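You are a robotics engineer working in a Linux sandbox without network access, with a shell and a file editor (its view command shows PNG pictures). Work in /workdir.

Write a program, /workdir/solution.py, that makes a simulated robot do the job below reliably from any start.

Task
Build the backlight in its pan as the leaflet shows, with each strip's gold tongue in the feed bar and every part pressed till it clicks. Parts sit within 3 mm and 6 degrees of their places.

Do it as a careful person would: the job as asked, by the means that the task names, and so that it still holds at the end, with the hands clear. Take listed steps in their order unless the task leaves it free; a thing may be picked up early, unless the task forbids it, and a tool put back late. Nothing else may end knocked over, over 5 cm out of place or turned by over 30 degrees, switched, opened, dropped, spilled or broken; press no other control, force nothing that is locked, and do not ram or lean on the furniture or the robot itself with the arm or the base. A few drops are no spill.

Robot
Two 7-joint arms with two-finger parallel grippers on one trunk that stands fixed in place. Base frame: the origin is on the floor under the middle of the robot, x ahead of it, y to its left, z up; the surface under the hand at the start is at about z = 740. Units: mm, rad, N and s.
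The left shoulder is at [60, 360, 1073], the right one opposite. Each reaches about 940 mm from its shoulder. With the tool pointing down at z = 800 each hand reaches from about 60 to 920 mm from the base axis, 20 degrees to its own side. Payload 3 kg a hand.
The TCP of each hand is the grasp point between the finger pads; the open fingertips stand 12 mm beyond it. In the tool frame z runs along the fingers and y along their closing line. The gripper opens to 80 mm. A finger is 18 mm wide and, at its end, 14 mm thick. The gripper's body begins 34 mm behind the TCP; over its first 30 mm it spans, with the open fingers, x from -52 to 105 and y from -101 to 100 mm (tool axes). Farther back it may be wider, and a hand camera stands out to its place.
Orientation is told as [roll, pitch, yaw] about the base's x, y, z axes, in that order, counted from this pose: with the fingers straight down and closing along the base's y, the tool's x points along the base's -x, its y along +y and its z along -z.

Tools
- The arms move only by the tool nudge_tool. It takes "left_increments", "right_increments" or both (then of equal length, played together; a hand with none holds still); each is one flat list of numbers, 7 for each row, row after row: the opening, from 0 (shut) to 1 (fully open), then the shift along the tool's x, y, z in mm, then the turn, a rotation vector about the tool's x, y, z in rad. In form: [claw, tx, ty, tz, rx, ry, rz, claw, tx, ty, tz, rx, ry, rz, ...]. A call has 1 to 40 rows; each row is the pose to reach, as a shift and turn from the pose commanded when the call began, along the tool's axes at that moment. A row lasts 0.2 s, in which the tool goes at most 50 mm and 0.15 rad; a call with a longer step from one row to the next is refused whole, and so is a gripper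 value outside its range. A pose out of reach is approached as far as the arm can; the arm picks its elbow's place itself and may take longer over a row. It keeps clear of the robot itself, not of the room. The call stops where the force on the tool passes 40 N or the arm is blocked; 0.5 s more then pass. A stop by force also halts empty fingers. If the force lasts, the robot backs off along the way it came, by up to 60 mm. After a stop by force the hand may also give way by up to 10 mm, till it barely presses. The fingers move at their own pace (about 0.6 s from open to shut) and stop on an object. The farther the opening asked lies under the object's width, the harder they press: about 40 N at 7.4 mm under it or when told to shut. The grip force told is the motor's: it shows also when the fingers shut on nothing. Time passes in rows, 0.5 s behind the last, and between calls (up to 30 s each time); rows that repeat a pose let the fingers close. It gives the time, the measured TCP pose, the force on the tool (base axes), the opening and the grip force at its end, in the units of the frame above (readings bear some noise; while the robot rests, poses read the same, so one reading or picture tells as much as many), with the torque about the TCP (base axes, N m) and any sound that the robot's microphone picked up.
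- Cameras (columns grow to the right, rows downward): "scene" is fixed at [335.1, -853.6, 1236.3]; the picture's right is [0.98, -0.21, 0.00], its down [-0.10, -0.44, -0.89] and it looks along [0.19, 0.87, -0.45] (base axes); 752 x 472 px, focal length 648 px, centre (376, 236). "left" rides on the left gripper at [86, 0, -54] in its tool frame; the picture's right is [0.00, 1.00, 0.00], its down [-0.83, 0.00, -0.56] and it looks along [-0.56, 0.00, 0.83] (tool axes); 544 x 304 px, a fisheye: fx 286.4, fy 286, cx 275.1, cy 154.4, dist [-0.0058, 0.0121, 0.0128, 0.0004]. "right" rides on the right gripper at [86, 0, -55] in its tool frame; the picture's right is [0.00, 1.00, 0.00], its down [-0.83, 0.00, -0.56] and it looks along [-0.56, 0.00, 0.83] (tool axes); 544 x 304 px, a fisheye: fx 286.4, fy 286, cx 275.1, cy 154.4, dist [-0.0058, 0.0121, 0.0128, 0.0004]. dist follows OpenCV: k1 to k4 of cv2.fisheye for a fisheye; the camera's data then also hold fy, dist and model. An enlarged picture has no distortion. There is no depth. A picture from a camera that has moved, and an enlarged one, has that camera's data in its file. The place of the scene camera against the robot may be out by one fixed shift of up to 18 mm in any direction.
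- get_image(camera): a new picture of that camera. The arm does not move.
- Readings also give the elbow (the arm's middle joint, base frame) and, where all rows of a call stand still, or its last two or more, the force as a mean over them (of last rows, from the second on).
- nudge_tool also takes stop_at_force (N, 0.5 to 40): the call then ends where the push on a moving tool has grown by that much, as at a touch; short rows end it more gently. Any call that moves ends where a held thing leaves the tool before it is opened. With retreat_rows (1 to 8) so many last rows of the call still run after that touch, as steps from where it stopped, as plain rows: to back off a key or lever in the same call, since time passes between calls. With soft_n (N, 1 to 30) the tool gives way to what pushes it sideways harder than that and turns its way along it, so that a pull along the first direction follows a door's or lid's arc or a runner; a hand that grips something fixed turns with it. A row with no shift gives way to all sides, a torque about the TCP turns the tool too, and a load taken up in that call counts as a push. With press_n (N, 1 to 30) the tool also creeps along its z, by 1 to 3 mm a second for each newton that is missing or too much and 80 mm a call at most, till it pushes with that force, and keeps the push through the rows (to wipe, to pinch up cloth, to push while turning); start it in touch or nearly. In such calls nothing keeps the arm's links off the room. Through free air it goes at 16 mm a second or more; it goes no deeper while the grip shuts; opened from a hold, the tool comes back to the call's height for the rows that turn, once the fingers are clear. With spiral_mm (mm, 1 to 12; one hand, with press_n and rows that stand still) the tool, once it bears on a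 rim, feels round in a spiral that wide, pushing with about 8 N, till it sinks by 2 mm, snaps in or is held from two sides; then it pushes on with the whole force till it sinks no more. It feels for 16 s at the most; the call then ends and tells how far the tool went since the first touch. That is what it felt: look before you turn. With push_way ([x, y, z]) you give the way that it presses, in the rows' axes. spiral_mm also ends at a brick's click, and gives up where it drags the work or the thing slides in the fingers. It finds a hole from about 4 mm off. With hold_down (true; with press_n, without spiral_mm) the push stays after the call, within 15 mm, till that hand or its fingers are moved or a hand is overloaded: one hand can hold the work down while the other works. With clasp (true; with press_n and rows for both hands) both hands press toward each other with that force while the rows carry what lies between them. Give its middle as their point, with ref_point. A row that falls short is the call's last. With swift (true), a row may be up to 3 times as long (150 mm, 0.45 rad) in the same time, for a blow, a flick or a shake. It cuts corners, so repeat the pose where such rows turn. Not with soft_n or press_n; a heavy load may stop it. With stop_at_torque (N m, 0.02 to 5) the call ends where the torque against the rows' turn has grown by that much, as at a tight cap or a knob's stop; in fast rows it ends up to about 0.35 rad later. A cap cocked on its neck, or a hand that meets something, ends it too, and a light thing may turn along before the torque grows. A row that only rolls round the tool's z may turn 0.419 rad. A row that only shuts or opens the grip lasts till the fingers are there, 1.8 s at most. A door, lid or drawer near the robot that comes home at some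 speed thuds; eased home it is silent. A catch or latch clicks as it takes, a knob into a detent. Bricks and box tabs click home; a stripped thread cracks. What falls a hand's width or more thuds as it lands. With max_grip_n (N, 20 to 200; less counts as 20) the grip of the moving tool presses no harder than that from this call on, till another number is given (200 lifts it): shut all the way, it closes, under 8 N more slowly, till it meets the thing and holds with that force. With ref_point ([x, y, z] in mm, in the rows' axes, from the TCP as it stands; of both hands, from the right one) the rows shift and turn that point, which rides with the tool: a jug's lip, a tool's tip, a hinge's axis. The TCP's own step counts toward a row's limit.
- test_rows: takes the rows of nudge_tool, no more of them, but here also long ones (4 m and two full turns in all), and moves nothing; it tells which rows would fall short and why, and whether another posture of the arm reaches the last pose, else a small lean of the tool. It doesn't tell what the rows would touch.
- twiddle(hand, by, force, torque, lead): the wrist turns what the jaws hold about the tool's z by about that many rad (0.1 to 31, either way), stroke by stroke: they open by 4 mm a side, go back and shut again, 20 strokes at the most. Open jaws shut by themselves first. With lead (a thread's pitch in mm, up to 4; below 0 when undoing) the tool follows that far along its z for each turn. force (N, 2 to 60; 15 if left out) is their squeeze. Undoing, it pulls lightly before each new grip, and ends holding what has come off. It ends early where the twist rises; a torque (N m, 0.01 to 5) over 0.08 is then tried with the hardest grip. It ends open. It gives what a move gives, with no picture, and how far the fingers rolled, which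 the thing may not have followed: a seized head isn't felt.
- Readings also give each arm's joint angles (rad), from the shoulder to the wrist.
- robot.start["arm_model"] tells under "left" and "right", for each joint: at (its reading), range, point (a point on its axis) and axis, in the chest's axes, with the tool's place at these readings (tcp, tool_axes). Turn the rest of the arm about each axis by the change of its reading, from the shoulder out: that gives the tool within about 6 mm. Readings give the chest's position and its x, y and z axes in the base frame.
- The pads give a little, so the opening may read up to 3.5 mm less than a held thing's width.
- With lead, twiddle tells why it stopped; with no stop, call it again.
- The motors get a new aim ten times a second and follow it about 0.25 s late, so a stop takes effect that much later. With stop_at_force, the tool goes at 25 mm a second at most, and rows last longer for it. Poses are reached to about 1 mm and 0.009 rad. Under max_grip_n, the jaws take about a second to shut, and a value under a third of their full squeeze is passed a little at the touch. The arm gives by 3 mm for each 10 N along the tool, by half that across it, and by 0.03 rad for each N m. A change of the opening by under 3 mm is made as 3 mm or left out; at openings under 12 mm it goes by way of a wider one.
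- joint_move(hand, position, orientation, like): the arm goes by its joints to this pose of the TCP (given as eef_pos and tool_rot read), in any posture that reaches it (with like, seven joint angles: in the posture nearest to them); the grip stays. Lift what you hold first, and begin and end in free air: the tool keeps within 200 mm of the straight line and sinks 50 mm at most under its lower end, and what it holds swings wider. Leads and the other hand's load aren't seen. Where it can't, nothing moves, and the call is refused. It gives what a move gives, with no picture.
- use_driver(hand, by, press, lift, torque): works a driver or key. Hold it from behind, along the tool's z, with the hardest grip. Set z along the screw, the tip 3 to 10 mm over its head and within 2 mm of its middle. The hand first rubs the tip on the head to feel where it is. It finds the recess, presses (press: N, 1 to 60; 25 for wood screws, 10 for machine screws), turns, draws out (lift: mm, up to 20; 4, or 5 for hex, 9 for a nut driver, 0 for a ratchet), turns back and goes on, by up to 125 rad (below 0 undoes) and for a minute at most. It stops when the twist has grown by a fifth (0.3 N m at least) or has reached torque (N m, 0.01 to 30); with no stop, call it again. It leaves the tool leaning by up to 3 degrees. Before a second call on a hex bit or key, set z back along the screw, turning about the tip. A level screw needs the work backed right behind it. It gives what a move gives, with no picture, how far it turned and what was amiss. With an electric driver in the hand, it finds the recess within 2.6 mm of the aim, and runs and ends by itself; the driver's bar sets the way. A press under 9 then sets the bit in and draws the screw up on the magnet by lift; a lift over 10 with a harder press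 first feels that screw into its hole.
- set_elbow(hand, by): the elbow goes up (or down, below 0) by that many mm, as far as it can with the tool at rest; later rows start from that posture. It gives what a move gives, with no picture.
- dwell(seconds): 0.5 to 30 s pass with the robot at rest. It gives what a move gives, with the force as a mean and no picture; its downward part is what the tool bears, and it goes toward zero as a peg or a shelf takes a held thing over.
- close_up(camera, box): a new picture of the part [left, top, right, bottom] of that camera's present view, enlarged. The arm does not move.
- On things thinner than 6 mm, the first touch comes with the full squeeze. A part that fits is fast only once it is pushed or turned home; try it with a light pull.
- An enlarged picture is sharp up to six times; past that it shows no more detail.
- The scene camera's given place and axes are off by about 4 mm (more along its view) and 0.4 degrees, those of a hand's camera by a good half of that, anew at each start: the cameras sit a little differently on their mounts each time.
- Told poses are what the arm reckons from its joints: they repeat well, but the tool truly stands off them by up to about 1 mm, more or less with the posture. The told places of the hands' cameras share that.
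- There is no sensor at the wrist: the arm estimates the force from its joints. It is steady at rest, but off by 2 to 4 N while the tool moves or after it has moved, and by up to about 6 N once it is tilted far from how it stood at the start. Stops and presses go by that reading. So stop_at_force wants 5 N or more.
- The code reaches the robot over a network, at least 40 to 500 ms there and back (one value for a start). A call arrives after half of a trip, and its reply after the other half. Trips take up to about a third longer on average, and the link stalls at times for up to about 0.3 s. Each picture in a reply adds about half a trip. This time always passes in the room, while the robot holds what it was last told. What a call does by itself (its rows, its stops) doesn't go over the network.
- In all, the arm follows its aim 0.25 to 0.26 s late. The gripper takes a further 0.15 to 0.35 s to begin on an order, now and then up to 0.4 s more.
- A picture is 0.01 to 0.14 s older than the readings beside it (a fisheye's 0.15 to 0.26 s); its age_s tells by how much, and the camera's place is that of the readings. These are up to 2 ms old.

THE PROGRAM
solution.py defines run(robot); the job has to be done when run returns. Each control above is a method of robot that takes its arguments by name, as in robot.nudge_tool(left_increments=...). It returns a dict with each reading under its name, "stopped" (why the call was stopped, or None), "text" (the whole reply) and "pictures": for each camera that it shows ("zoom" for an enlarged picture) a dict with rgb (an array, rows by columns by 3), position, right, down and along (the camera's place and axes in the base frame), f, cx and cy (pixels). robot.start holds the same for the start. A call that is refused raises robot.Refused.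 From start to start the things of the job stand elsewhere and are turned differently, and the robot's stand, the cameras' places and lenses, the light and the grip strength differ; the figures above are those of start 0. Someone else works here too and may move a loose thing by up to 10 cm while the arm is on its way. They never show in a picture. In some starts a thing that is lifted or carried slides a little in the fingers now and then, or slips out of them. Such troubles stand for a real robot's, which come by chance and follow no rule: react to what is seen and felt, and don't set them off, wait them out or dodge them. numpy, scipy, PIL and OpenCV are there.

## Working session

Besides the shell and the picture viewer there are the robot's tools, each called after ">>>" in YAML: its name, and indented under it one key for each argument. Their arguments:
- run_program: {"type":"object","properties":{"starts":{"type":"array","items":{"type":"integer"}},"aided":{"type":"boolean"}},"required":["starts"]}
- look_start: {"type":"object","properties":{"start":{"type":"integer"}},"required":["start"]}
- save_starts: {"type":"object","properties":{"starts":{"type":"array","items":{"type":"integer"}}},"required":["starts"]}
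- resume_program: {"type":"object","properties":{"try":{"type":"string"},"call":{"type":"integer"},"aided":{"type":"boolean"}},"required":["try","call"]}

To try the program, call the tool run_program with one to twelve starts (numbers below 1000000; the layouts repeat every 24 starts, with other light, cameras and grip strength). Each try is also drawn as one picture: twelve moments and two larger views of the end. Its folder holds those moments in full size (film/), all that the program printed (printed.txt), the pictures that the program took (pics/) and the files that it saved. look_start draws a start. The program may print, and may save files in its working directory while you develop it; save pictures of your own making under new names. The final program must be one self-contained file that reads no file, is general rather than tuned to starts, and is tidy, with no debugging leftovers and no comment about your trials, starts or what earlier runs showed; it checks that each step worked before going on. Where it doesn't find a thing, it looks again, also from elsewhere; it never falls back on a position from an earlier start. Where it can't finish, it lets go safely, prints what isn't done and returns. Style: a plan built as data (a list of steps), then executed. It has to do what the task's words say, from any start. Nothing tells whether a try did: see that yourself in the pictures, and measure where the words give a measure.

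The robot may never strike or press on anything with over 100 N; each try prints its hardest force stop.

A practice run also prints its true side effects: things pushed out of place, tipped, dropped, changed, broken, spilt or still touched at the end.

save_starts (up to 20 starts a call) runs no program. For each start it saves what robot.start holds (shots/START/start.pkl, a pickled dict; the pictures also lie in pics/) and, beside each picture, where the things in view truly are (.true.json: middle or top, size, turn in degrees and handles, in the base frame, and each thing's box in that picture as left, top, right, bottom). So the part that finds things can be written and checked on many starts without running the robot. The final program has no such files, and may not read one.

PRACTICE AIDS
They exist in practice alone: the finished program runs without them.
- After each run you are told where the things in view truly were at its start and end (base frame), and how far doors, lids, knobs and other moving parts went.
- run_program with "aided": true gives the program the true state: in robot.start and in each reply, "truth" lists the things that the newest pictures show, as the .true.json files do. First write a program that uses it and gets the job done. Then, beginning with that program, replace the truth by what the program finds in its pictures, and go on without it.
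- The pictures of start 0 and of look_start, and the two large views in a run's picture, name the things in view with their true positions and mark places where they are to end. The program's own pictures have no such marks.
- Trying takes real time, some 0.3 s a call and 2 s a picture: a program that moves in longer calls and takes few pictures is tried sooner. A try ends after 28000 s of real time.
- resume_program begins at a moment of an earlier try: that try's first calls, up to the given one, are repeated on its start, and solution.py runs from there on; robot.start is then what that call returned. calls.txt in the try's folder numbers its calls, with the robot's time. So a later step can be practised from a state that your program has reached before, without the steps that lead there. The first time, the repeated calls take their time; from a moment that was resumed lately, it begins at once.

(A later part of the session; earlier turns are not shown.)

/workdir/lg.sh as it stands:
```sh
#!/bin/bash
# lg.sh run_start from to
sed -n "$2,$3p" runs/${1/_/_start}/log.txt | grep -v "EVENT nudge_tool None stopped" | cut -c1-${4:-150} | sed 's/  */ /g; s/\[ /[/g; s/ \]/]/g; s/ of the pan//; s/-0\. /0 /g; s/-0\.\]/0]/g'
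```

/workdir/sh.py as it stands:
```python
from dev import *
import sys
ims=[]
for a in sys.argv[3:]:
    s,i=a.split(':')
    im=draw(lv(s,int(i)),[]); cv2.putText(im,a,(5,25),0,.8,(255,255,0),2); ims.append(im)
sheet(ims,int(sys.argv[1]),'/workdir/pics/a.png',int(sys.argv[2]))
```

>>> run_program:
  starts: [0,6,8,20,26,31,34,39,42,47]

```text
start 0: the program ran to its end; ended at 1947 s after 936 calls; force stops 0; side effects: none; picture: runs/044_start0/film.png
truly, at the start (base frame, mm): green feed bar middle [469.0, 40.0, 769.0], turned 0.0 degrees; short light strip middle [639.0, 104.0, 768.0], turned 0.0 degrees; short light strip middle [639.0, 150.0, 768.0], turned -180.0 degrees; short light strip middle [639.0, 196.0, 768.0], turned 0.0 degrees; short light strip middle [639.0, -284.0, 768.0], turned -180.0 degrees; white support pin middle [450.0, -289.0, 760.0], turned -145.0 degrees; white support pin middle [503.0, 43.0, 763.0], turned 81.0 degrees; white support pin middle [443.0, -80.0, 763.0], turned 1.0 degrees; white support pin middle [512.0, -132.0, 763.0], turned 133.0 degrees; white support pin middle [472.0, -364.0, 763.0], turned -75.0 degrees; black end rail middle [637.0, -332.0, 758.0], turned -90.0 degrees; black end rail middle [637.0, -378.0, 758.0], turned -90.0 degrees; blue screen spray middle [472.0, -440.0, 795.0], turned -90.0 degrees; red screen brush middle [468.0, 322.0, 785.0], turned -90.0 degrees; green polish jar middle [472.0, 262.0, 769.0], turned -90.0 degrees; yellow swab tube middle [468.0, -498.0, 780.0], turned -90.0 degrees
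truly, at the end (base frame, mm): green feed bar middle [635.0, 36.0, 765.0], turned -90.0 degrees; short light strip middle [660.0, -92.0, 768.0], turned -90.0 degrees; short light strip middle [708.0, -91.0, 768.0], turned -90.0 degrees; short light strip middle [623.0, -239.0, 782.0], turned -25.0 degrees; short light strip middle [624.0, -53.0, 782.0], turned -178.0 degrees; white support pin middle [450.0, -289.0, 760.0], turned -145.0 degrees; white support pin middle [503.0, 43.0, 763.0], turned 81.0 degrees; white support pin middle [443.0, -80.0, 763.0], turned 1.0 degrees; white support pin middle [512.0, -132.0, 763.0], turned 133.0 degrees; white support pin middle [472.0, -364.0, 763.0], turned -75.0 degrees; black end rail middle [637.0, -332.0, 758.0], turned -90.0 degrees; black end rail middle [637.0, -378.0, 758.0], turned -90.0 degrees; yellow swab tube middle [468.0, -498.0, 780.0], turned -90.0 degrees; blue screen spray middle [472.0, -440.0, 795.0], turned -90.0 degrees; red screen brush middle [468.0, 322.0, 785.0], turned -90.0 degrees; grey replacement remote middle [537.0, 555.0, 749.0], turned 2.0 degrees
light strip at (-24, -2) of the pan: the light strip does not go into its seat
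light strip at (-24, -2) of the pan: the light strip does not go into its seat
light strip at (-24, -2) of the pan: the light strip does not go into its seat
light strip at (-24, -2) of the pan: the light strip does not go into its seat
light strip at (-24, -2) of the pan: the light strip does not go into its seat
undone 2
seated 3 real 2155 cpu 132

start 6: the program ran to its end; ended at 1795 s after 643 calls; force stops 2, the hardest at 42 N; side effects: none; picture: runs/044_start6/film.png
truly, at the start (base frame, mm): green feed bar middle [419.0, 90.0, 769.0], turned 0.0 degrees; short light strip middle [589.0, 154.0, 768.0], turned 0.0 degrees; short light strip middle [589.0, 200.0, 768.0], turned 180.0 degrees; short light strip middle [589.0, 246.0, 768.0], turned 0.0 degrees; short light strip middle [589.0, -234.0, 768.0], turned 180.0 degrees; white support pin middle [466.0, -97.0, 763.0], turned 85.0 degrees; white support pin middle [387.0, 132.0, 763.0], turned -124.0 degrees; white support pin middle [386.0, -286.0, 763.0], turned 124.0 degrees; white support pin middle [406.0, -243.0, 763.0], turned 156.0 degrees; white support pin middle [391.0, 2.0, 763.0], turned -180.0 degrees; black end rail middle [587.0, -282.0, 758.0], turned -90.0 degrees; black end rail middle [500.0, -323.0, 758.0], turned -89.0 degrees; backlight leaflet middle [832.0, -40.0, 885.0], turned -90.0 degrees; red screen brush middle [418.0, 372.0, 785.0], turned -90.0 degrees; green polish jar middle [422.0, 312.0, 769.0], turned -90.0 degrees; green job board middle [657.0, -40.0, 752.0], turned -90.0 degrees
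truly, at the end (base frame, mm): green feed bar middle [582.0, 90.0, 772.0], turned 91.0 degrees; short light strip middle [587.0, 144.0, 768.0], turned 0.0 degrees; short light strip middle [587.0, -103.0, 781.0], turned -12.0 degrees; short light strip middle [591.0, -242.0, 769.0], turned 2.0 degrees; short light strip middle [591.0, -245.0, 768.0], turned -180.0 degrees; white support pin middle [468.0, -123.0, 759.0], turned 9.0 degrees; white support pin middle [383.0, 132.0, 759.0], turned -170.0 degrees; white support pin middle [391.0, -287.0, 759.0], turned 166.0 degrees; white support pin middle [408.0, -242.0, 759.0], turned 179.0 degrees; white support pin middle [392.0, -24.0, 759.0], turned -174.0 degrees; black end rail middle [589.0, -294.0, 758.0], turned -89.0 degrees; black end rail middle [502.0, -336.0, 758.0], turned -88.0 degrees; yellow swab tube middle [418.0, -448.0, 780.0], turned -90.0 degrees; blue screen spray middle [422.0, -390.0, 795.0], turned -90.0 degrees; red screen brush middle [418.0, 372.0, 785.0], turned -90.0 degrees; green polish jar middle [422.0, 312.0, 769.0], turned -90.0 degrees
feed bar at (0, 126) of the pan: the feed bar did not click home
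feed bar at (0, 126) of the pan: the left arm was stopped in row 7 (left hand): the force on the tool passed its limit at 42 N (the readings are from after the stop); the commanded pose is now the measured one
feed bar at (0, 126) of the pan: the feed bar is no longer where it was seen
feed bar at (0, 126) of the pan: the left arm was stopped in row 5 (left hand): the force on the tool changed by as much as was asked; the commanded pose now lies on the row's line, as far along as the tool got
feed bar at (0, 126) of the pan: the left arm was stopped in row 21 (left hand): the force on the tool passed its limit at 40 N (the readings are from after the stop); the commanded pose is now the measured one
feed bar at (0, 126) of the pan: the fingers met something on their way down to the feed bar
feed bar at (0, 126) of the pan: the fingers met something on their way down to the feed bar
feed bar at (0, 126) of the pan: the feed bar is no longer where it was seen
feed bar at (0, 126) of the pan: the fingers met something on their way down to the feed bar
feed bar at (0, 126) of the pan: the fingers met something on their way down to the feed bar
undone 5
seated 0 real 2964 cpu 1399

start 8: the program ran to its end; ended at 1007 s after 411 calls; force stops 0; side effects: none; picture: runs/044_start8/film.png
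truly, at the start (base frame, mm): green feed bar middle [319.0, 90.0, 769.0], turned 0.0 degrees; short light strip middle [489.0, 154.0, 768.0], turned 0.0 degrees; short light strip middle [489.0, 200.0, 768.0], turned 180.0 degrees; short light strip middle [489.0, 246.0, 768.0], turned 0.0 degrees; short light strip middle [489.0, -234.0, 768.0], turned 180.0 degrees; white support pin middle [341.0, -54.0, 763.0], turned -9.0 degrees; white support pin middle [326.0, -196.0, 763.0], turned 31.0 degrees; white support pin middle [363.0, -129.0, 763.0], turned -18.0 degrees; white support pin middle [285.0, -178.0, 763.0], turned 58.0 degrees; white support pin middle [362.0, -158.0, 763.0], turned -87.0 degrees; black end rail middle [487.0, -282.0, 758.0], turned -90.0 degrees; black end rail middle [487.0, -328.0, 758.0], turned -90.0 degrees; orange dust blower middle [632.0, -405.0, 792.0], turned -90.0 degrees; backlight leaflet middle [732.0, -40.0, 885.0], turned -90.0 degrees; screen care caddy middle [502.0, 385.0, 755.0], turned -90.0 degrees; green job board middle [557.0, -40.0, 752.0], turned -90.0 degrees
truly, at the end (base frame, mm): green feed bar middle [485.0, 87.0, 765.0], turned -90.0 degrees; short light strip middle [412.0, -41.0, 768.0], turned -90.0 degrees; short light strip middle [508.0, -42.0, 768.0], turned -90.0 degrees; short light strip middle [556.0, -42.0, 768.0], turned -90.0 degrees; short light strip middle [460.0, -41.0, 768.0], turned -90.0 degrees; white support pin middle [341.0, -54.0, 763.0], turned -9.0 degrees; white support pin middle [326.0, -196.0, 763.0], turned 31.0 degrees; white support pin middle [363.0, -129.0, 763.0], turned -18.0 degrees; white support pin middle [285.0, -178.0, 763.0], turned 58.0 degrees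; white support pin middle [362.0, -158.0, 763.0], turned -87.0 degrees; black end rail middle [487.0, -282.0, 758.0], turned -90.0 degrees; black end rail middle [487.0, -328.0, 758.0], turned -90.0 degrees; yellow swab tube middle [318.0, -448.0, 780.0], turned -90.0 degrees; blue screen spray middle [322.0, -390.0, 795.0], turned -90.0 degrees; red screen brush middle [318.0, 372.0, 785.0], turned -90.0 degrees; purple screen cloth middle [463.0, -450.0, 759.0], its own corners [[395.0, -359.0, 759.0], [468.0, -442.0, 741.0], [516.0, -496.0, 741.0], [491.0, -347.0, 740.0]], 24% lying open
light strip at (72, -2) of the pan: the fingers met something on their way down to the light strip
undone 0
seated 5 real 1117 cpu 182

start 20: the program ran to its end; ended at 769 s after 331 calls; force stops 1, the hardest at 40 N; side effects: none; picture: runs/044_start20/film.png
truly, at the start (base frame, mm): green feed bar middle [419.0, 90.0, 769.0], turned 0.0 degrees; short light strip middle [589.0, 154.0, 768.0], turned 0.0 degrees; short light strip middle [589.0, 200.0, 768.0], turned -180.0 degrees; short light strip middle [589.0, 246.0, 768.0], turned 0.0 degrees; short light strip middle [589.0, -234.0, 768.0], turned -180.0 degrees; white support pin middle [425.0, 214.0, 763.0], turned -114.0 degrees; white support pin middle [467.0, -282.0, 763.0], turned -90.0 degrees; white support pin middle [390.0, -233.0, 763.0], turned -101.0 degrees; white support pin middle [396.0, -283.0, 763.0], turned 175.0 degrees; white support pin middle [387.0, -337.0, 763.0], turned -165.0 degrees; black end rail middle [587.0, -282.0, 758.0], turned -90.0 degrees; black end rail middle [587.0, -328.0, 758.0], turned -90.0 degrees; blue screen spray middle [422.0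, -390.0, 795.0], turned -90.0 degrees; yellow swab tube middle [418.0, -448.0, 780.0], turned -90.0 degrees; purple screen cloth middle [563.0, -450.0, 759.0], its own corners [[495.0, -359.0, 759.0], [568.0, -441.0, 741.0], [616.0, -495.0, 741.0], [592.0, -347.0, 740.0]], 24% lying open; backlight leaflet middle [832.0, -40.0, 885.0], turned -90.0 degrees
truly, at the end (base frame, mm): green feed bar middle [585.0, 87.0, 765.0], turned 90.0 degrees; short light strip middle [561.0, -41.0, 768.0], turned -90.0 degrees; short light strip middle [513.0, -41.0, 768.0], turned -90.0 degrees; short light strip middle [657.0, -41.0, 768.0], turned -90.0 degrees; short light strip middle [609.0, -41.0, 768.0], turned -90.0 degrees; white support pin middle [425.0, 214.0, 763.0], turned -114.0 degrees; white support pin middle [467.0, -282.0, 763.0], turned -90.0 degrees; white support pin middle [390.0, -233.0, 763.0], turned -101.0 degrees; white support pin middle [396.0, -283.0, 763.0], turned 175.0 degrees; white support pin middle [387.0, -337.0, 763.0], turned -165.0 degrees; black end rail middle [587.0, -282.0, 758.0], turned -90.0 degrees; black end rail middle [587.0, -328.0, 758.0], turned -90.0 degrees; yellow swab tube middle [418.0, -448.0, 780.0], turned -90.0 degrees; blue screen spray middle [422.0, -390.0, 795.0], turned -90.0 degrees; red screen brush middle [418.0, 372.0, 785.0], turned -90.0 degrees; green polish jar middle [422.0, 312.0, 769.0], turned -90.0 degrees
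light strip at (-72, -2) of the pan: the left arm was stopped in row 2 (left hand): the force on the tool passed its limit at 40 N (the readings are from after the stop); the commanded pose is now the measured one
undone 0
seated 5 real 895 cpu 111

start 26: the program ran to its end; ended at 679 s after 330 calls; force stops 0; side effects: none; picture: runs/044_start26/film.png
truly, at the start (base frame, mm): green feed bar middle [319.0, 40.0, 769.0], turned 0.0 degrees; short light strip middle [489.0, 104.0, 768.0], turned 0.0 degrees; short light strip middle [489.0, 150.0, 768.0], turned -180.0 degrees; short light strip middle [489.0, 196.0, 768.0], turned 0.0 degrees; short light strip middle [489.0, -284.0, 768.0], turned -180.0 degrees; white support pin middle [288.0, -9.0, 763.0], turned -94.0 degrees; white support pin middle [359.0, -244.0, 763.0], turned -108.0 degrees; white support pin middle [375.0, -360.0, 763.0], turned 87.0 degrees; white support pin middle [350.0, -144.0, 763.0], turned 156.0 degrees; white support pin middle [266.0, -224.0, 746.0], turned 88.0 degrees; black end rail middle [487.0, -332.0, 758.0], turned -90.0 degrees; black end rail middle [565.0, -369.0, 758.0], turned 94.0 degrees; orange dust blower middle [632.0, -455.0, 792.0], turned -90.0 degrees; backlight leaflet middle [732.0, -90.0, 885.0], turned -90.0 degrees; purple screen cloth middle [463.0, -500.0, 759.0], its own corners [[395.0, -409.0, 759.0], [468.0, -491.0, 741.0], [516.0, -545.0, 741.0], [492.0, -397.0, 740.0]], 24% lying open; green job board middle [557.0, -90.0, 752.0], turned -90.0 degrees
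truly, at the end (base frame, mm): green feed bar middle [485.0, 37.0, 765.0], turned -90.0 degrees; short light strip middle [413.0, -91.0, 768.0], turned -90.0 degrees; short light strip middle [509.0, -91.0, 768.0], turned -90.0 degrees; short light strip middle [557.0, -91.0, 768.0], turned -90.0 degrees; short light strip middle [461.0, -91.0, 768.0], turned -90.0 degrees; white support pin middle [288.0, -9.0, 763.0], turned -94.0 degrees; white support pin middle [359.0, -244.0, 763.0], turned -108.0 degrees; white support pin middle [375.0, -360.0, 763.0], turned 87.0 degrees; white support pin middle [350.0, -144.0, 763.0], turned 156.0 degrees; white support pin middle [266.0, -224.0, 746.0], turned 88.0 degrees; black end rail middle [487.0, -332.0, 758.0], turned -90.0 degrees; black end rail middle [565.0, -369.0, 758.0], turned 94.0 degrees; blue screen spray middle [322.0, -440.0, 795.0], turned -90.0 degrees; yellow swab tube middle [318.0, -498.0, 780.0], turned -90.0 degrees; red screen brush middle [318.0, 322.0, 785.0], turned -90.0 degrees; grey replacement remote middle [387.0, 555.0, 749.0], turned 2.0 degrees
SETUP Trouble('the right arm does not get to its goal')
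the right arm does not get to its goal
undone 0
seated 5 real 660 cpu 51

start 31: the program ran to its end; ended at 377 s after 206 calls; force stops 3, the hardest at 51 N; side effects: none; picture: runs/044_start31/film.png
truly, at the start (base frame, mm): green feed bar middle [469.0, 140.0, 769.0], turned 0.0 degrees; short light strip middle [639.0, 204.0, 768.0], turned 0.0 degrees; short light strip middle [639.0, 250.0, 768.0], turned -180.0 degrees; short light strip middle [639.0, 296.0, 768.0], turned 0.0 degrees; short light strip middle [639.0, -184.0, 768.0], turned -180.0 degrees; white support pin middle [449.0, -66.0, 763.0], turned 67.0 degrees; white support pin middle [475.0, 26.0, 763.0], turned 157.0 degrees; white support pin middle [497.0, -73.0, 763.0], turned 103.0 degrees; white support pin middle [514.0, 50.0, 763.0], turned -106.0 degrees; white support pin middle [505.0, -103.0, 763.0], turned -24.0 degrees; black end rail middle [637.0, -232.0, 758.0], turned -90.0 degrees; black end rail middle [637.0, -278.0, 758.0], turned -90.0 degrees; green polish jar middle [472.0, 362.0, 769.0], turned -90.0 degrees; red screen brush middle [468.0, 422.0, 785.0], turned -90.0 degrees; backlight pan middle [635.0, 10.0, 765.0], turned -90.0 degrees; green job board middle [707.0, 10.0, 752.0], turned -90.0 degrees
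truly, at the end (base frame, mm): green feed bar middle [475.0, 112.0, 771.0], turned 0.0 degrees; short light strip middle [641.0, 182.0, 768.0], turned 2.0 degrees; short light strip middle [623.0, 157.0, 759.0], turned 2.0 degrees; short light strip middle [637.0, 273.0, 768.0], turned 2.0 degrees; short light strip middle [653.0, -210.0, 768.0], turned -175.0 degrees; white support pin middle [452.0, -82.0, 759.0], turned 28.0 degrees; white support pin middle [471.0, -10.0, 759.0], turned 124.0 degrees; white support pin middle [508.0, -124.0, 759.0], turned -120.0 degrees; white support pin middle [507.0, 20.0, 759.0], turned -73.0 degrees; white support pin middle [516.0, -144.0, 758.0], turned 2.0 degrees; black end rail middle [652.0, -256.0, 758.0], turned -88.0 degrees; black end rail middle [653.0, -302.0, 758.0], turned -88.0 degrees; red screen brush middle [468.0, 422.0, 785.0], turned -90.0 degrees; yellow swab tube middle [468.0, -398.0, 780.0], turned -90.0 degrees; blue screen spray middle [473.0, -346.0, 795.0], turned -94.0 degrees; green polish jar middle [472.0, 362.0, 769.0], turned -90.0 degrees
SETUP Trouble('the right arm was stopped in row 13 (right hand): the force on the tool passed its limit at 51 N (the readings are from after the stop); the commanded pose is now the measured one')
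the right arm was stopped in row 4 (right hand): the force on the tool passed its limit at 48 N (the readings are from after the stop); the commanded pose is now the measured one
the right arm was stopped in row 4 (right hand): the force on the tool passed its limit at 47 N (the readings are from after the stop); the commanded pose is now the measured one
feed bar at (0, 126) of the pan: the pan is no longer where it was seen
feed bar at (0, 126) of the pan: the pan is no longer where it was seen
feed bar at (0, 126) of the pan: the pan is no longer where it was seen
feed bar at (0, 126) of the pan: the pan is no longer where it was seen
feed bar at (0, 126) of the pan: the pan is no longer where it was seen
undone 5
seated 0 real 444 cpu 27

start 34: the program ran to its end; ended at 621 s after 308 calls; force stops 0; side effects: none; picture: runs/044_start34/film.png
truly, at the start (base frame, mm): green feed bar middle [369.0, 40.0, 769.0], turned 0.0 degrees; short light strip middle [539.0, 104.0, 768.0], turned 0.0 degrees; short light strip middle [539.0, 150.0, 768.0], turned -180.0 degrees; short light strip middle [539.0, 196.0, 768.0], turned 0.0 degrees; short light strip middle [539.0, -284.0, 768.0], turned -180.0 degrees; white support pin middle [404.0, -93.0, 763.0], turned -139.0 degrees; white support pin middle [397.0, -192.0, 763.0], turned -164.0 degrees; white support pin middle [343.0, -230.0, 763.0], turned 123.0 degrees; white support pin middle [340.0, -94.0, 763.0], turned 116.0 degrees; white support pin middle [390.0, -118.0, 758.0], turned 113.0 degrees; black end rail middle [537.0, -332.0, 758.0], turned -90.0 degrees; black end rail middle [537.0, -378.0, 758.0], turned -90.0 degrees; orange dust blower middle [682.0, -455.0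, 792.0], turned -90.0 degrees; purple screen cloth middle [513.0, -500.0, 759.0], its own corners [[445.0, -409.0, 759.0], [518.0, -491.0, 741.0], [566.0, -545.0, 741.0], [542.0, -397.0, 740.0]], 24% lying open; blue screen spray middle [372.0, -440.0, 795.0], turned -90.0 degrees; backlight pan middle [535.0, -90.0, 765.0], turned -90.0 degrees
truly, at the end (base frame, mm): green feed bar middle [534.0, 37.0, 765.0], turned -90.0 degrees; short light strip middle [559.0, -91.0, 768.0], turned -90.0 degrees; short light strip middle [607.0, -91.0, 768.0], turned -90.0 degrees; short light strip middle [463.0, -91.0, 768.0], turned -90.0 degrees; short light strip middle [511.0, -91.0, 768.0], turned -90.0 degrees; white support pin middle [405.0, -85.0, 759.0], turned -93.0 degrees; white support pin middle [397.0, -192.0, 763.0], turned -164.0 degrees; white support pin middle [343.0, -230.0, 763.0], turned 123.0 degrees; white support pin middle [340.0, -94.0, 763.0], turned 116.0 degrees; white support pin middle [390.0, -118.0, 759.0], turned 113.0 degrees; black end rail middle [537.0, -332.0, 758.0], turned -90.0 degrees; black end rail middle [537.0, -378.0, 758.0], turned -90.0 degrees; blue screen spray middle [372.0, -440.0, 795.0], turned -90.0 degrees; yellow swab tube middle [368.0, -498.0, 780.0], turned -90.0 degrees; red screen brush middle [368.0, 322.0, 785.0], turned -90.0 degrees; grey replacement remote middle [437.0, 555.0, 749.0], turned 2.0 degrees
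undone 0
seated 5 real 649 cpu 76

start 39: the program ran to its end; ended at 1900 s after 930 calls; force stops 0; side effects: none; picture: runs/044_start39/film.png
truly, at the start (base frame, mm): green feed bar middle [419.0, 40.0, 769.0], turned 0.0 degrees; short light strip middle [589.0, 104.0, 768.0], turned 0.0 degrees; short light strip middle [589.0, 150.0, 768.0], turned -180.0 degrees; short light strip middle [589.0, 196.0, 768.0], turned 0.0 degrees; short light strip middle [589.0, -284.0, 768.0], turned -180.0 degrees; white support pin middle [384.0, -214.0, 763.0], turned -179.0 degrees; white support pin middle [411.0, -205.0, 763.0], turned -87.0 degrees; white support pin middle [456.0, -384.0, 763.0], turned 126.0 degrees; white support pin middle [434.0, -83.0, 763.0], turned 38.0 degrees; white support pin middle [461.0, -234.0, 763.0], turned 136.0 degrees; black end rail middle [587.0, -332.0, 758.0], turned -90.0 degrees; black end rail middle [587.0, -378.0, 758.0], turned -90.0 degrees; green polish jar middle [422.0, 262.0, 769.0], turned -90.0 degrees; red screen brush middle [418.0, 322.0, 785.0], turned -90.0 degrees; blue screen spray middle [422.0, -440.0, 795.0], turned -90.0 degrees; purple screen cloth middle [563.0, -500.0, 759.0], its own corners [[495.0, -409.0, 759.0], [568.0, -491.0, 741.0], [616.0, -545.0, 741.0], [592.0, -397.0, 740.0]], 24% lying open
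truly, at the end (base frame, mm): green feed bar middle [585.0, 37.0, 765.0], turned -90.0 degrees; short light strip middle [589.0, 105.0, 768.0], turned 0.0 degrees; short light strip middle [570.0, -104.0, 771.0], turned -73.0 degrees; short light strip middle [658.0, -91.0, 768.0], turned -90.0 degrees; short light strip middle [592.0, -287.0, 768.0], turned 180.0 degrees; white support pin middle [384.0, -214.0, 763.0], turned -179.0 degrees; white support pin middle [411.0, -205.0, 763.0], turned -87.0 degrees; white support pin middle [456.0, -384.0, 763.0], turned 126.0 degrees; white support pin middle [434.0, -83.0, 763.0], turned 38.0 degrees; white support pin middle [461.0, -234.0, 763.0], turned 136.0 degrees; black end rail middle [587.0, -332.0, 758.0], turned -90.0 degrees; black end rail middle [587.0, -378.0, 758.0], turned -90.0 degrees; blue screen spray middle [422.0, -440.0, 795.0], turned -90.0 degrees; yellow swab tube middle [418.0, -498.0, 780.0], turned -90.0 degrees; red screen brush middle [418.0, 322.0, 785.0], turned -90.0 degrees; grey replacement remote middle [487.0, 555.0, 749.0], turned 2.0 degrees
light strip at (24, -2) of the pan: the light strip does not go into its seat
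light strip at (24, -2) of the pan: the light strip does not go into its seat
light strip at (24, -2) of the pan: the light strip does not go into its seat
light strip at (24, -2) of the pan: the light strip does not go into its seat
light strip at (24, -2) of the pan: the light strip does not go into its seat
undone 3
seated 2 real 2594 cpu 642

start 42: the program ran to its end; ended at 1255 s after 554 calls; force stops 0; side effects: none; picture: runs/044_start42/film.png
truly, at the start (base frame, mm): green feed bar middle [319.0, 140.0, 769.0], turned 0.0 degrees; short light strip middle [489.0, 204.0, 768.0], turned 0.0 degrees; short light strip middle [489.0, 250.0, 768.0], turned 180.0 degrees; short light strip middle [489.0, 296.0, 768.0], turned 0.0 degrees; short light strip middle [489.0, -184.0, 768.0], turned 180.0 degrees; white support pin middle [319.0, 7.0, 763.0], turned -4.0 degrees; white support pin middle [342.0, -103.0, 763.0], turned -137.0 degrees; white support pin middle [319.0, -249.0, 763.0], turned 68.0 degrees; white support pin middle [371.0, -253.0, 763.0], turned -162.0 degrees; white support pin middle [304.0, -75.0, 763.0], turned 130.0 degrees; black end rail middle [487.0, -232.0, 758.0], turned -90.0 degrees; black end rail middle [487.0, -278.0, 758.0], turned -90.0 degrees; backlight leaflet middle [732.0, 10.0, 885.0], turned -90.0 degrees; green job board middle [557.0, 10.0, 752.0], turned -90.0 degrees; backlight pan middle [485.0, 10.0, 765.0], turned -90.0 degrees; screen care caddy middle [502.0, 435.0, 755.0], turned -90.0 degrees
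truly, at the end (base frame, mm): green feed bar middle [486.0, 137.0, 765.0], turned 90.0 degrees; short light strip middle [489.0, 204.0, 768.0], turned 0.0 degrees; short light strip middle [519.0, 9.0, 765.0], turned -90.0 degrees; short light strip middle [499.0, 180.0, 760.0], turned -2.0 degrees; short light strip middle [558.0, 9.0, 768.0], turned -90.0 degrees; white support pin middle [319.0, 7.0, 763.0], turned -4.0 degrees; white support pin middle [342.0, -103.0, 763.0], turned -137.0 degrees; white support pin middle [319.0, -249.0, 763.0], turned 68.0 degrees; white support pin middle [371.0, -253.0, 763.0], turned -162.0 degrees; white support pin middle [304.0, -75.0, 763.0], turned 130.0 degrees; black end rail middle [487.0, -232.0, 758.0], turned -90.0 degrees; black end rail middle [487.0, -278.0, 758.0], turned -90.0 degrees; red screen brush middle [318.0, 422.0, 785.0], turned -90.0 degrees; yellow swab tube middle [318.0, -398.0, 780.0], turned -90.0 degrees; blue screen spray middle [322.0, -340.0, 795.0], turned -90.0 degrees; green polish jar middle [322.0, 362.0, 769.0], turned -90.0 degrees
SETUP Trouble('the left arm was stopped in row 6 (left hand): the held thing left the tool; the commanded pose is now the measured one')
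light strip at (72, -2) of the pan: the fingers met something on their way down to the light strip
light strip at (72, -2) of the pan: the fingers met something on their way down to the light strip
light strip at (72, -2) of the pan: the fingers met something on their way down to the light strip
light strip at (72, -2) of the pan: the light strip is no longer where it was seen
light strip at (24, -2) of the pan: the light strip does not go into its seat
light strip at (24, -2) of the pan: the fingers met something on their way down to the light strip
light strip at (24, -2) of the pan: the fingers met something on their way down to the light strip
light strip at (24, -2) of the pan: the fingers met something on their way down to the light strip
light strip at (24, -2) of the pan: the fingers met something on their way down to the light strip
undone 3
seated 2 real 1699 cpu 533

start 47: the program ran to its end; ended at 589 s after 308 calls; force stops 0; side effects: none; picture: runs/044_start47/film.png
truly, at the start (base frame, mm): green feed bar middle [419.0, -10.0, 769.0], turned 0.0 degrees; short light strip middle [589.0, 54.0, 768.0], turned 0.0 degrees; short light strip middle [589.0, 100.0, 768.0], turned -180.0 degrees; short light strip middle [589.0, 146.0, 768.0], turned 0.0 degrees; short light strip middle [589.0, -334.0, 768.0], turned -180.0 degrees; white support pin middle [384.0, -315.0, 763.0], turned -165.0 degrees; white support pin middle [387.0, -410.0, 763.0], turned -78.0 degrees; white support pin middle [451.0, -89.0, 763.0], turned 31.0 degrees; white support pin middle [430.0, -417.0, 763.0], turned 164.0 degrees; white support pin middle [412.0, -293.0, 763.0], turned 7.0 degrees; black end rail middle [587.0, -382.0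, 758.0], turned -90.0 degrees; black end rail middle [587.0, -428.0, 758.0], turned -90.0 degrees; blue screen spray middle [422.0, -490.0, 795.0], turned -90.0 degrees; backlight pan middle [585.0, -140.0, 765.0], turned -90.0 degrees; yellow swab tube middle [418.0, -548.0, 780.0], turned -90.0 degrees; green job board middle [657.0, -140.0, 752.0], turned -90.0 degrees
truly, at the end (base frame, mm): green feed bar middle [585.0, -13.0, 765.0], turned 90.0 degrees; short light strip middle [561.0, -141.0, 768.0], turned -90.0 degrees; short light strip middle [513.0, -141.0, 768.0], turned -90.0 degrees; short light strip middle [609.0, -141.0, 768.0], turned -90.0 degrees; short light strip middle [657.0, -141.0, 768.0], turned -90.0 degrees; white support pin middle [384.0, -315.0, 763.0], turned -165.0 degrees; white support pin middle [387.0, -410.0, 763.0], turned -78.0 degrees; white support pin middle [451.0, -89.0, 763.0], turned 31.0 degrees; white support pin middle [430.0, -417.0, 763.0], turned 164.0 degrees; white support pin middle [412.0, -293.0, 763.0], turned 7.0 degrees; black end rail middle [587.0, -382.0, 758.0], turned -90.0 degrees; black end rail middle [587.0, -428.0, 758.0], turned -90.0 degrees; blue screen spray middle [422.0, -490.0, 795.0], turned -90.0 degrees; yellow swab tube middle [418.0, -548.0, 780.0], turned -90.0 degrees; grey replacement remote middle [487.0, 505.0, 749.0], turned 2.0 degrees; red screen brush middle [418.0, 272.0, 785.0], turned -90.0 degrees
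SETUP Trouble('the fingers met something on their way down to the feed bar')
undone 0
seated 5 real 621 cpu 75
```

```bash
cd /workdir && cp final_040.py solution.py
```

```text
(no output)
```

```bash
cd /workdir && cat > L.sh <<'E'
#!/bin/bash
# L.sh run_start fromcall tocall
echo == $1; ./lg.sh $1 1 9999 190 | awk -v a=$2 -v b=$3 '{c=substr($2,2)+0} c>=a&&c<=b' | grep -vE "parked|EVENT nudge_tool None" | cut -c1-${4:-150}
E
cat > S.sh <<'E'
#!/bin/bash
for s in "$@"; do echo == $s; ./lg.sh $s 1 9999 230 | grep -E "EDGE|PRINT|SETUP DONE|survey" | sed 's/ pin(.*//; s/ rail([^)]*)//g; s/light strip at ([^)]*)://; s/feed bar at ([^)]*)://' | tail -n +2 | cut -c1-115 | uniq -f2; done
E
chmod +x L.sh S.sh; ./S.sh 044_0 044_39 044_42 044_6 | head -90; ./L.sh 044_31 40 90 | cut -c1-130; ./lg.sh 044_20 1 999 | grep -B7 "PRINT light" | grep -v parked
```

```text
== 044_0
[v22 c92] EDGE light strip [-3.07 12.47 35.3] [-0.28 0. -1.57] 1.15
[v23 c122] EDGE light strip [-14.38 -195.47 28.32] [-3.05 0. 1.57] 8.25
[v23 c124] SETUP DONE
[v33 c146] survey trip(4,193,12) trip(-10,-180,20) trip(-3,18,29) trip(4,-194,12)
[v50 c367] PRINT  the light strip does not go into its seat
[v60 c400] survey trip(-15,-146,26) trip(0,38,27)
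[v71 c510] PRINT  the light strip does not go into its seat
[v81 c539] survey trip(-16,-147,26) trip(-12,36,27)
[v92 c635] PRINT  the light strip does not go into its seat
[v102 c666] survey trip(-12,36,27) trip(-14,-148,26)
[v113 c776] PRINT  the light strip does not go into its seat
[v123 c810] survey trip(-14,-146,26) trip(-11,36,27)
[v134 c924] PRINT  the light strip does not go into its seat
[v134 c936] PRINT undone 2
== 044_39
[v22 c91] EDGE light strip [-5.74 -8.02 19.38] [1.87 0. -1.58] -0.23
[v23 c122] EDGE light strip [-7.44 -192.39 27.01] [-0.05 0. 1.57] 6.97
[v23 c124] SETUP DONE
[v33 c147] survey trip(4,194,12) trip(-10,-198,21)
[v43 c168] survey trip(4,193,11) trip(-10,-198,21)
[v53 c189] survey trip(4,193,12) trip(-10,-198,21)
[v67 c327] PRINT  the light strip does not go into its seat
[v77 c362] survey trip(3,194,12) trip(4,-197,11)
[v87 c383] survey trip(3,194,12) trip(4,-197,12)
[v97 c404] survey trip(4,-197,12) trip(3,194,12)
[v108 c480] PRINT  the light strip does not go into its seat
[v118 c511] survey trip(3,194,12) trip(4,-197,12)
[v149 c625] PRINT  the light strip does not go into its seat
[v159 c657] survey trip(3,194,12) trip(5,-197,12)
[v169 c678] survey trip(3,194,12) trip(5,-198,12)
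[v179 c699] survey trip(3,194,12) trip(5,-197,12)
[v190 c770] PRINT  the light strip does not go into its seat
[v200 c798] survey trip(5,-198,12) trip(3,194,12)
[v210 c819] survey trip(3,194,12) trip(5,-198,12)
[v220 c840] survey trip(3,194,12) trip(6,-198,11)
[v231 c921] PRINT  the light strip does not go into its seat
[v231 c930] PRINT undone 3
== 044_42
[v22 c98] EDGE light strip [39.35 -0.27 15.97] [1.57 0 -1.57] 4.97
[v23 c115] PRINT SETUP Trouble('the left arm was stopped in row 6 (left hand): the held thing left the tool; the co
[v23 c116] SETUP DONE
[v33 c137] survey trip(4,-194,12) trip(4,194,12) trip(14,167,5) trip(37,-2,14)
[v34 c145] PRINT  the fingers met something on their way down to the light strip
[v44 c167] survey trip(4,-194,12) trip(4,194,12) trip(14,167,4) trip(37,-2,14)
[v45 c178] PRINT  the fingers met something on their way down to the light strip
[v55 c200] survey trip(4,193,12) trip(4,-194,12) trip(14,167,5) trip(37,-2,14)
[v56 c210] PRINT  the fingers met something on their way down to the light strip
[v66 c232] survey trip(4,-194,12) trip(4,193,12) trip(14,167,5)
[v76 c253] survey trip(4,-194,12) trip(4,193,12) trip(14,167,4) trip(72,-31,12)
[v77 c256] PRINT  the light strip is no longer where it was seen
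[v87 c277] survey trip(4,-194,12) trip(4,193,12) trip(14,167,5)
[v97 c298] survey trip(4,193,12) trip(14,167,5) trip(4,-194,13)
[v107 c319] survey trip(4,194,12) trip(4,-195,12) trip(14,167,4)
[v120 c418] PRINT  the light strip does not go into its seat
[v130 c446] survey trip(3,193,12) trip(13,167,5) trip(37,-2,14)
[v131 c459] PRINT  the fingers met something on their way down to the light strip
[v141 c482] survey trip(3,193,12) trip(13,167,5) trip(37,-2,14)
[v142 c490] PRINT  the fingers met something on their way down to the light strip
[v152 c512] survey trip(3,193,12) trip(13,167,5) trip(37,-2,14)
[v153 c524] PRINT  the fingers met something on their way down to the light strip
[v163 c546] survey trip(3,193,12) trip(13,167,5) trip(37,-2,14)
[v164 c553] PRINT  the fingers met something on their way down to the light strip
[v164 c554] PRINT undone 3
== 044_6
[v24 c103] PRINT  the feed bar did not click home
[v34 c125] survey trip(4,-194,13) trip(4,193,12) trip(4,240,12) trip(4,285,12) bar(-0,140,14)
[v35 c139] PRINT  the left arm was stopped in row 7 (left hand): the force on the tool passed its limit at 42 N (th
[v45 c165] survey trip(4,-194,13) trip(2,285,12) trip(2,194,12) trip(2,240,12) bar(60,37,25)
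[v46 c168] PRINT  the feed bar is no longer where it was seen
[v56 c189] survey trip(4,-195,12) trip(-1,285,12) trip(-0,240,12) trip(0,194,12) bar(-5,140,23)
[v57 c197] PRINT  the left arm was stopped in row 5 (left hand): the force on the tool changed by as much as was as
[v67 c226] survey trip(2,194,12) trip(2,240,12) trip(1,286,12) trip(3,-194,13) bar(138,103,14)
[v67 c229] PRINT  the left arm was stopped in row 21 (left hand): the force on the tool passed its limit at 40 N (t
[v68 c257] EDGE light strip [2.47 -45.64 35.53] [2.96 0 -1.57] 1.6
[v69 c288] EDGE light strip [2.87 -195.83 27.7] [3.13 0 1.57] 7.8
[v69 c290] SETUP DONE
[v79 c311] survey trip(2,194,12) trip(3,-191,22) bar(-4,145,22)
[v89 c332] survey trip(3,195,12) trip(3,-191,22) bar(-3,146,22)
[v99 c353] survey trip(1,194,12) trip(3,-191,22) bar(-4,146,20)
[v100 c361] PRINT  the fingers met something on their way down to the feed bar
[v110 c382] survey trip(2,194,12) trip(3,-191,22) bar(-4,146,21)
[v120 c403] survey trip(3,195,12) trip(3,-191,22) bar(-2,146,21)
[v130 c424] survey trip(2,195,12) trip(3,-191,22) bar(-3,147,20)
[v131 c432] PRINT  the fingers met something on their way down to the feed bar
[v141 c453] survey trip(4,195,12) trip(3,-191,22) bar(-2,146,23)
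[v151 c474] survey trip(3,195,12) trip(3,-191,22) bar(-3,147,21)
[v161 c495] survey trip(2,194,12) trip(3,-191,22) bar(-3,146,20)
[v162 c499] PRINT  the feed bar is no longer where it was seen
[v172 c521] survey trip(2,195,12) trip(3,-191,22) bar(-4,146,22)
== 044_31
[v19 c42] pan [0. 0.39 0. 0. 0. -0.56] 0.81
[v19 c42] survey rail(2,-242,0) rail(2,-288,0) trip(4,-194,12) trip(4,194,12) trip(4,240,12) trip(4,286,12) bar(-166,130,12) pin(-
[v19 c43] option 3.1 left [-40.5 5.2] [-36.51 239.77 17.68 0. 0.] [-75.22 -10.44 247.72 0. 0]
[v20 c46] pre [0.16 -0.09 -0.37 -0.47 -1.29 0.57] 0.98
[v20 c55] at [-0.11 0.47 -0.35 3.77 5.48 2.11]
[v20 c56] joints left [0.48 0.58 -0.24 2.17 0.29 0.43 0.01]
[v20 c56] gripped 14.8 [0. 0.37 -0.1 0 0. 0]
[v20 c61] edge taken 7.0
[v20 c74] EDGE light strip [-14.79 174.81 18.6] [3.14 0. -1.57] 10.52
[v20 c76] option 4.64 right [-72. 7.2] [-165.81 57.78 19.45 1.57 0] [-75.22 -10.44 247.72 0. 0]
[v20 c78] PRINT SETUP Trouble('the right arm was stopped in row 13 (right hand): the force on the tool passed its limit at 51 N (t
[v20 c79] PRINT the right arm was stopped in row 4 (right hand): the force on the tool passed its limit at 48 N (the readings are 
[v20 c80] PRINT the right arm was stopped in row 4 (right hand): the force on the tool passed its limit at 47 N (the readings are 
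[v20 c80] SETUP DONE
[v42 c288] at [-0.27 -0.31 -0.4 2. -3.28 2.49]
[v42 c289] joints left [0.29 0.74 0.32 1.83 -0.36 0.64 0.83]
[v42 c289] gripped 14.8 [0.1 -0.21 0.2 -2. 8. -0.01]
[v42 c291] joints left [0.12 0.73 0.62 1.96 -0.66 0.67 -0.41]
[v43 c292] hold [-0.17 0.05 -0.18 0.17 -7.24 1.25] 0.97
[v43 c292] pan [0.08 0.29 -0.44 0. 0. -0.39] 0.67
[v43 c302] down 3.88 [0.21 -0.06 3.88 1.15 5.05 3.23] False
[v43 c303] PRINT light strip at (-72, -2): the left arm was stopped in row 2 (left hand): the force on the tool passed its limit at 40 N (t
```

```bash
cd /workdir; ./L.sh 044_6 42 139 140; python sh.py 3 500 044_6:20 044_6:21 044_6:22 044_6:24 044_6:29 044_6:35
```

```text
== 044_6
[v19 c42] pan [0.06 -0.16 0. 0. 0. 2.51] 0.76
[v19 c42] survey rail(2,-242,0) rail(-85,-283,0) trip(4,-194,12) trip(4,194,12) trip(4,286,12) trip(4,240,12) bar(-166,130,12) pin(-179,-204
[v19 c42] feed bar at (0, 126)
[v19 c42] option 6.41 right [0. 7.2] [-166.32 130.43 19.6 1.57 0.] [0. 126. 15.1 0. 0]
[v20 c45] pre [-0.15 -0.74 0.14 1.13 -1.15 2.14] 0.97
[v20 c54] at [-0.54 0.29 0.26 4.24 -3.85 -4.42]
[v20 c55] joints right [0.78 0.6 0.11 2.09 -0.14 0.45 -0.58]
[v20 c55] gripped 16.9 [0.1 0.29 -0.3 0.02 -0.02 9.]
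[v20 c57] joints right [0.87 0.8 -0.19 1.63 0.21 0.72 0.58]
[v21 c58] hold [0.75 -0.03 2.79 -0.22 -92.38 -7.05] 0.68
[v21 c58] pan [0.42 0.02 0.14 0. 0. -1.42] 0.73
[v21 c68] down 7.92 [-0.16 0.01 7.93 6.29 2.48 -0.8] False
[v22 c70] hold [-0.98 0.01 -1.16 0.58 26.97 1.88] 0.82
[v22 c70] pan [-0.61 0.08 -0.08 0. 0. 0.66] 0.75
[v22 c77] down 6.07 [0.72 -0.77 6.09 0.04 -0.56 -1.43] False
[v23 c79] hold [0.04 -0.01 0 0.51 0.81 0] 0.83
[v23 c79] pan [0.27 0.03 0.19 0. 0. -0.61] 0.78
[v23 c82] down 6.32 [-1.02 0.59 6.31 7.51 -6.75 -0.78] False
[v24 c84] hold [0.02 -0.01 -0.01 0.54 1.1 0.11] 0.78
[v24 c84] pan [-0.05 -0.27 0.08 0. 0. 0.86] 0.83
[v24 c91] down 5.25 [0.21 -0.65 5.28 4.21 -5.67 -3.54] False
[v24 c98] press 24 -1.48 [0.09 0.18] 0 [-1.3 1.5 0.9]
[v24 c100] press 30 -1.48 [0.09 -0.62] 0 [-0.7 1. 0.5]
[v24 c102] press 35 -1.28 [0.39 0.08] 0 [-0.7 -0.4 3.4]
[v24 c103] PRINT feed bar at (0, 126): the feed bar did not click home
[v34 c125] pan [-0.28 0.53 0. 0. 0. 0.82] 0.77
[v34 c125] survey rail(2,-242,0) rail(-85,-283,0) trip(4,-194,13) trip(4,193,12) trip(4,240,12) trip(4,285,12) bar(-0,140,14) pin(-178,-202,
[v34 c125] feed bar at (0, 126)
[v34 c125] option 72.98 left [-16. 4.7] [-16.31 145.15 22.28 0. 0.] [-24.16 39.58 248.1 0 0]
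[v35 c128] pre [0.34 0.78 0.56 0.77 1.35 -0.74] 0.4
[v35 c136] at [-0.03 -0.89 0.65 4.22 -4.15 -1.55]
[v35 c137] joints left [0.64 0.59 -0.16 2.12 0.19 0.44 0.33]
[v35 c137] gripped 12.2 [-0.01 0.41 -0.91 -1.99 0.01 2.]
[v35 c139] PRINT feed bar at (0, 126): the left arm was stopped in row 7 (left hand): the force on the tool passed its limit at 42 N (the re
```

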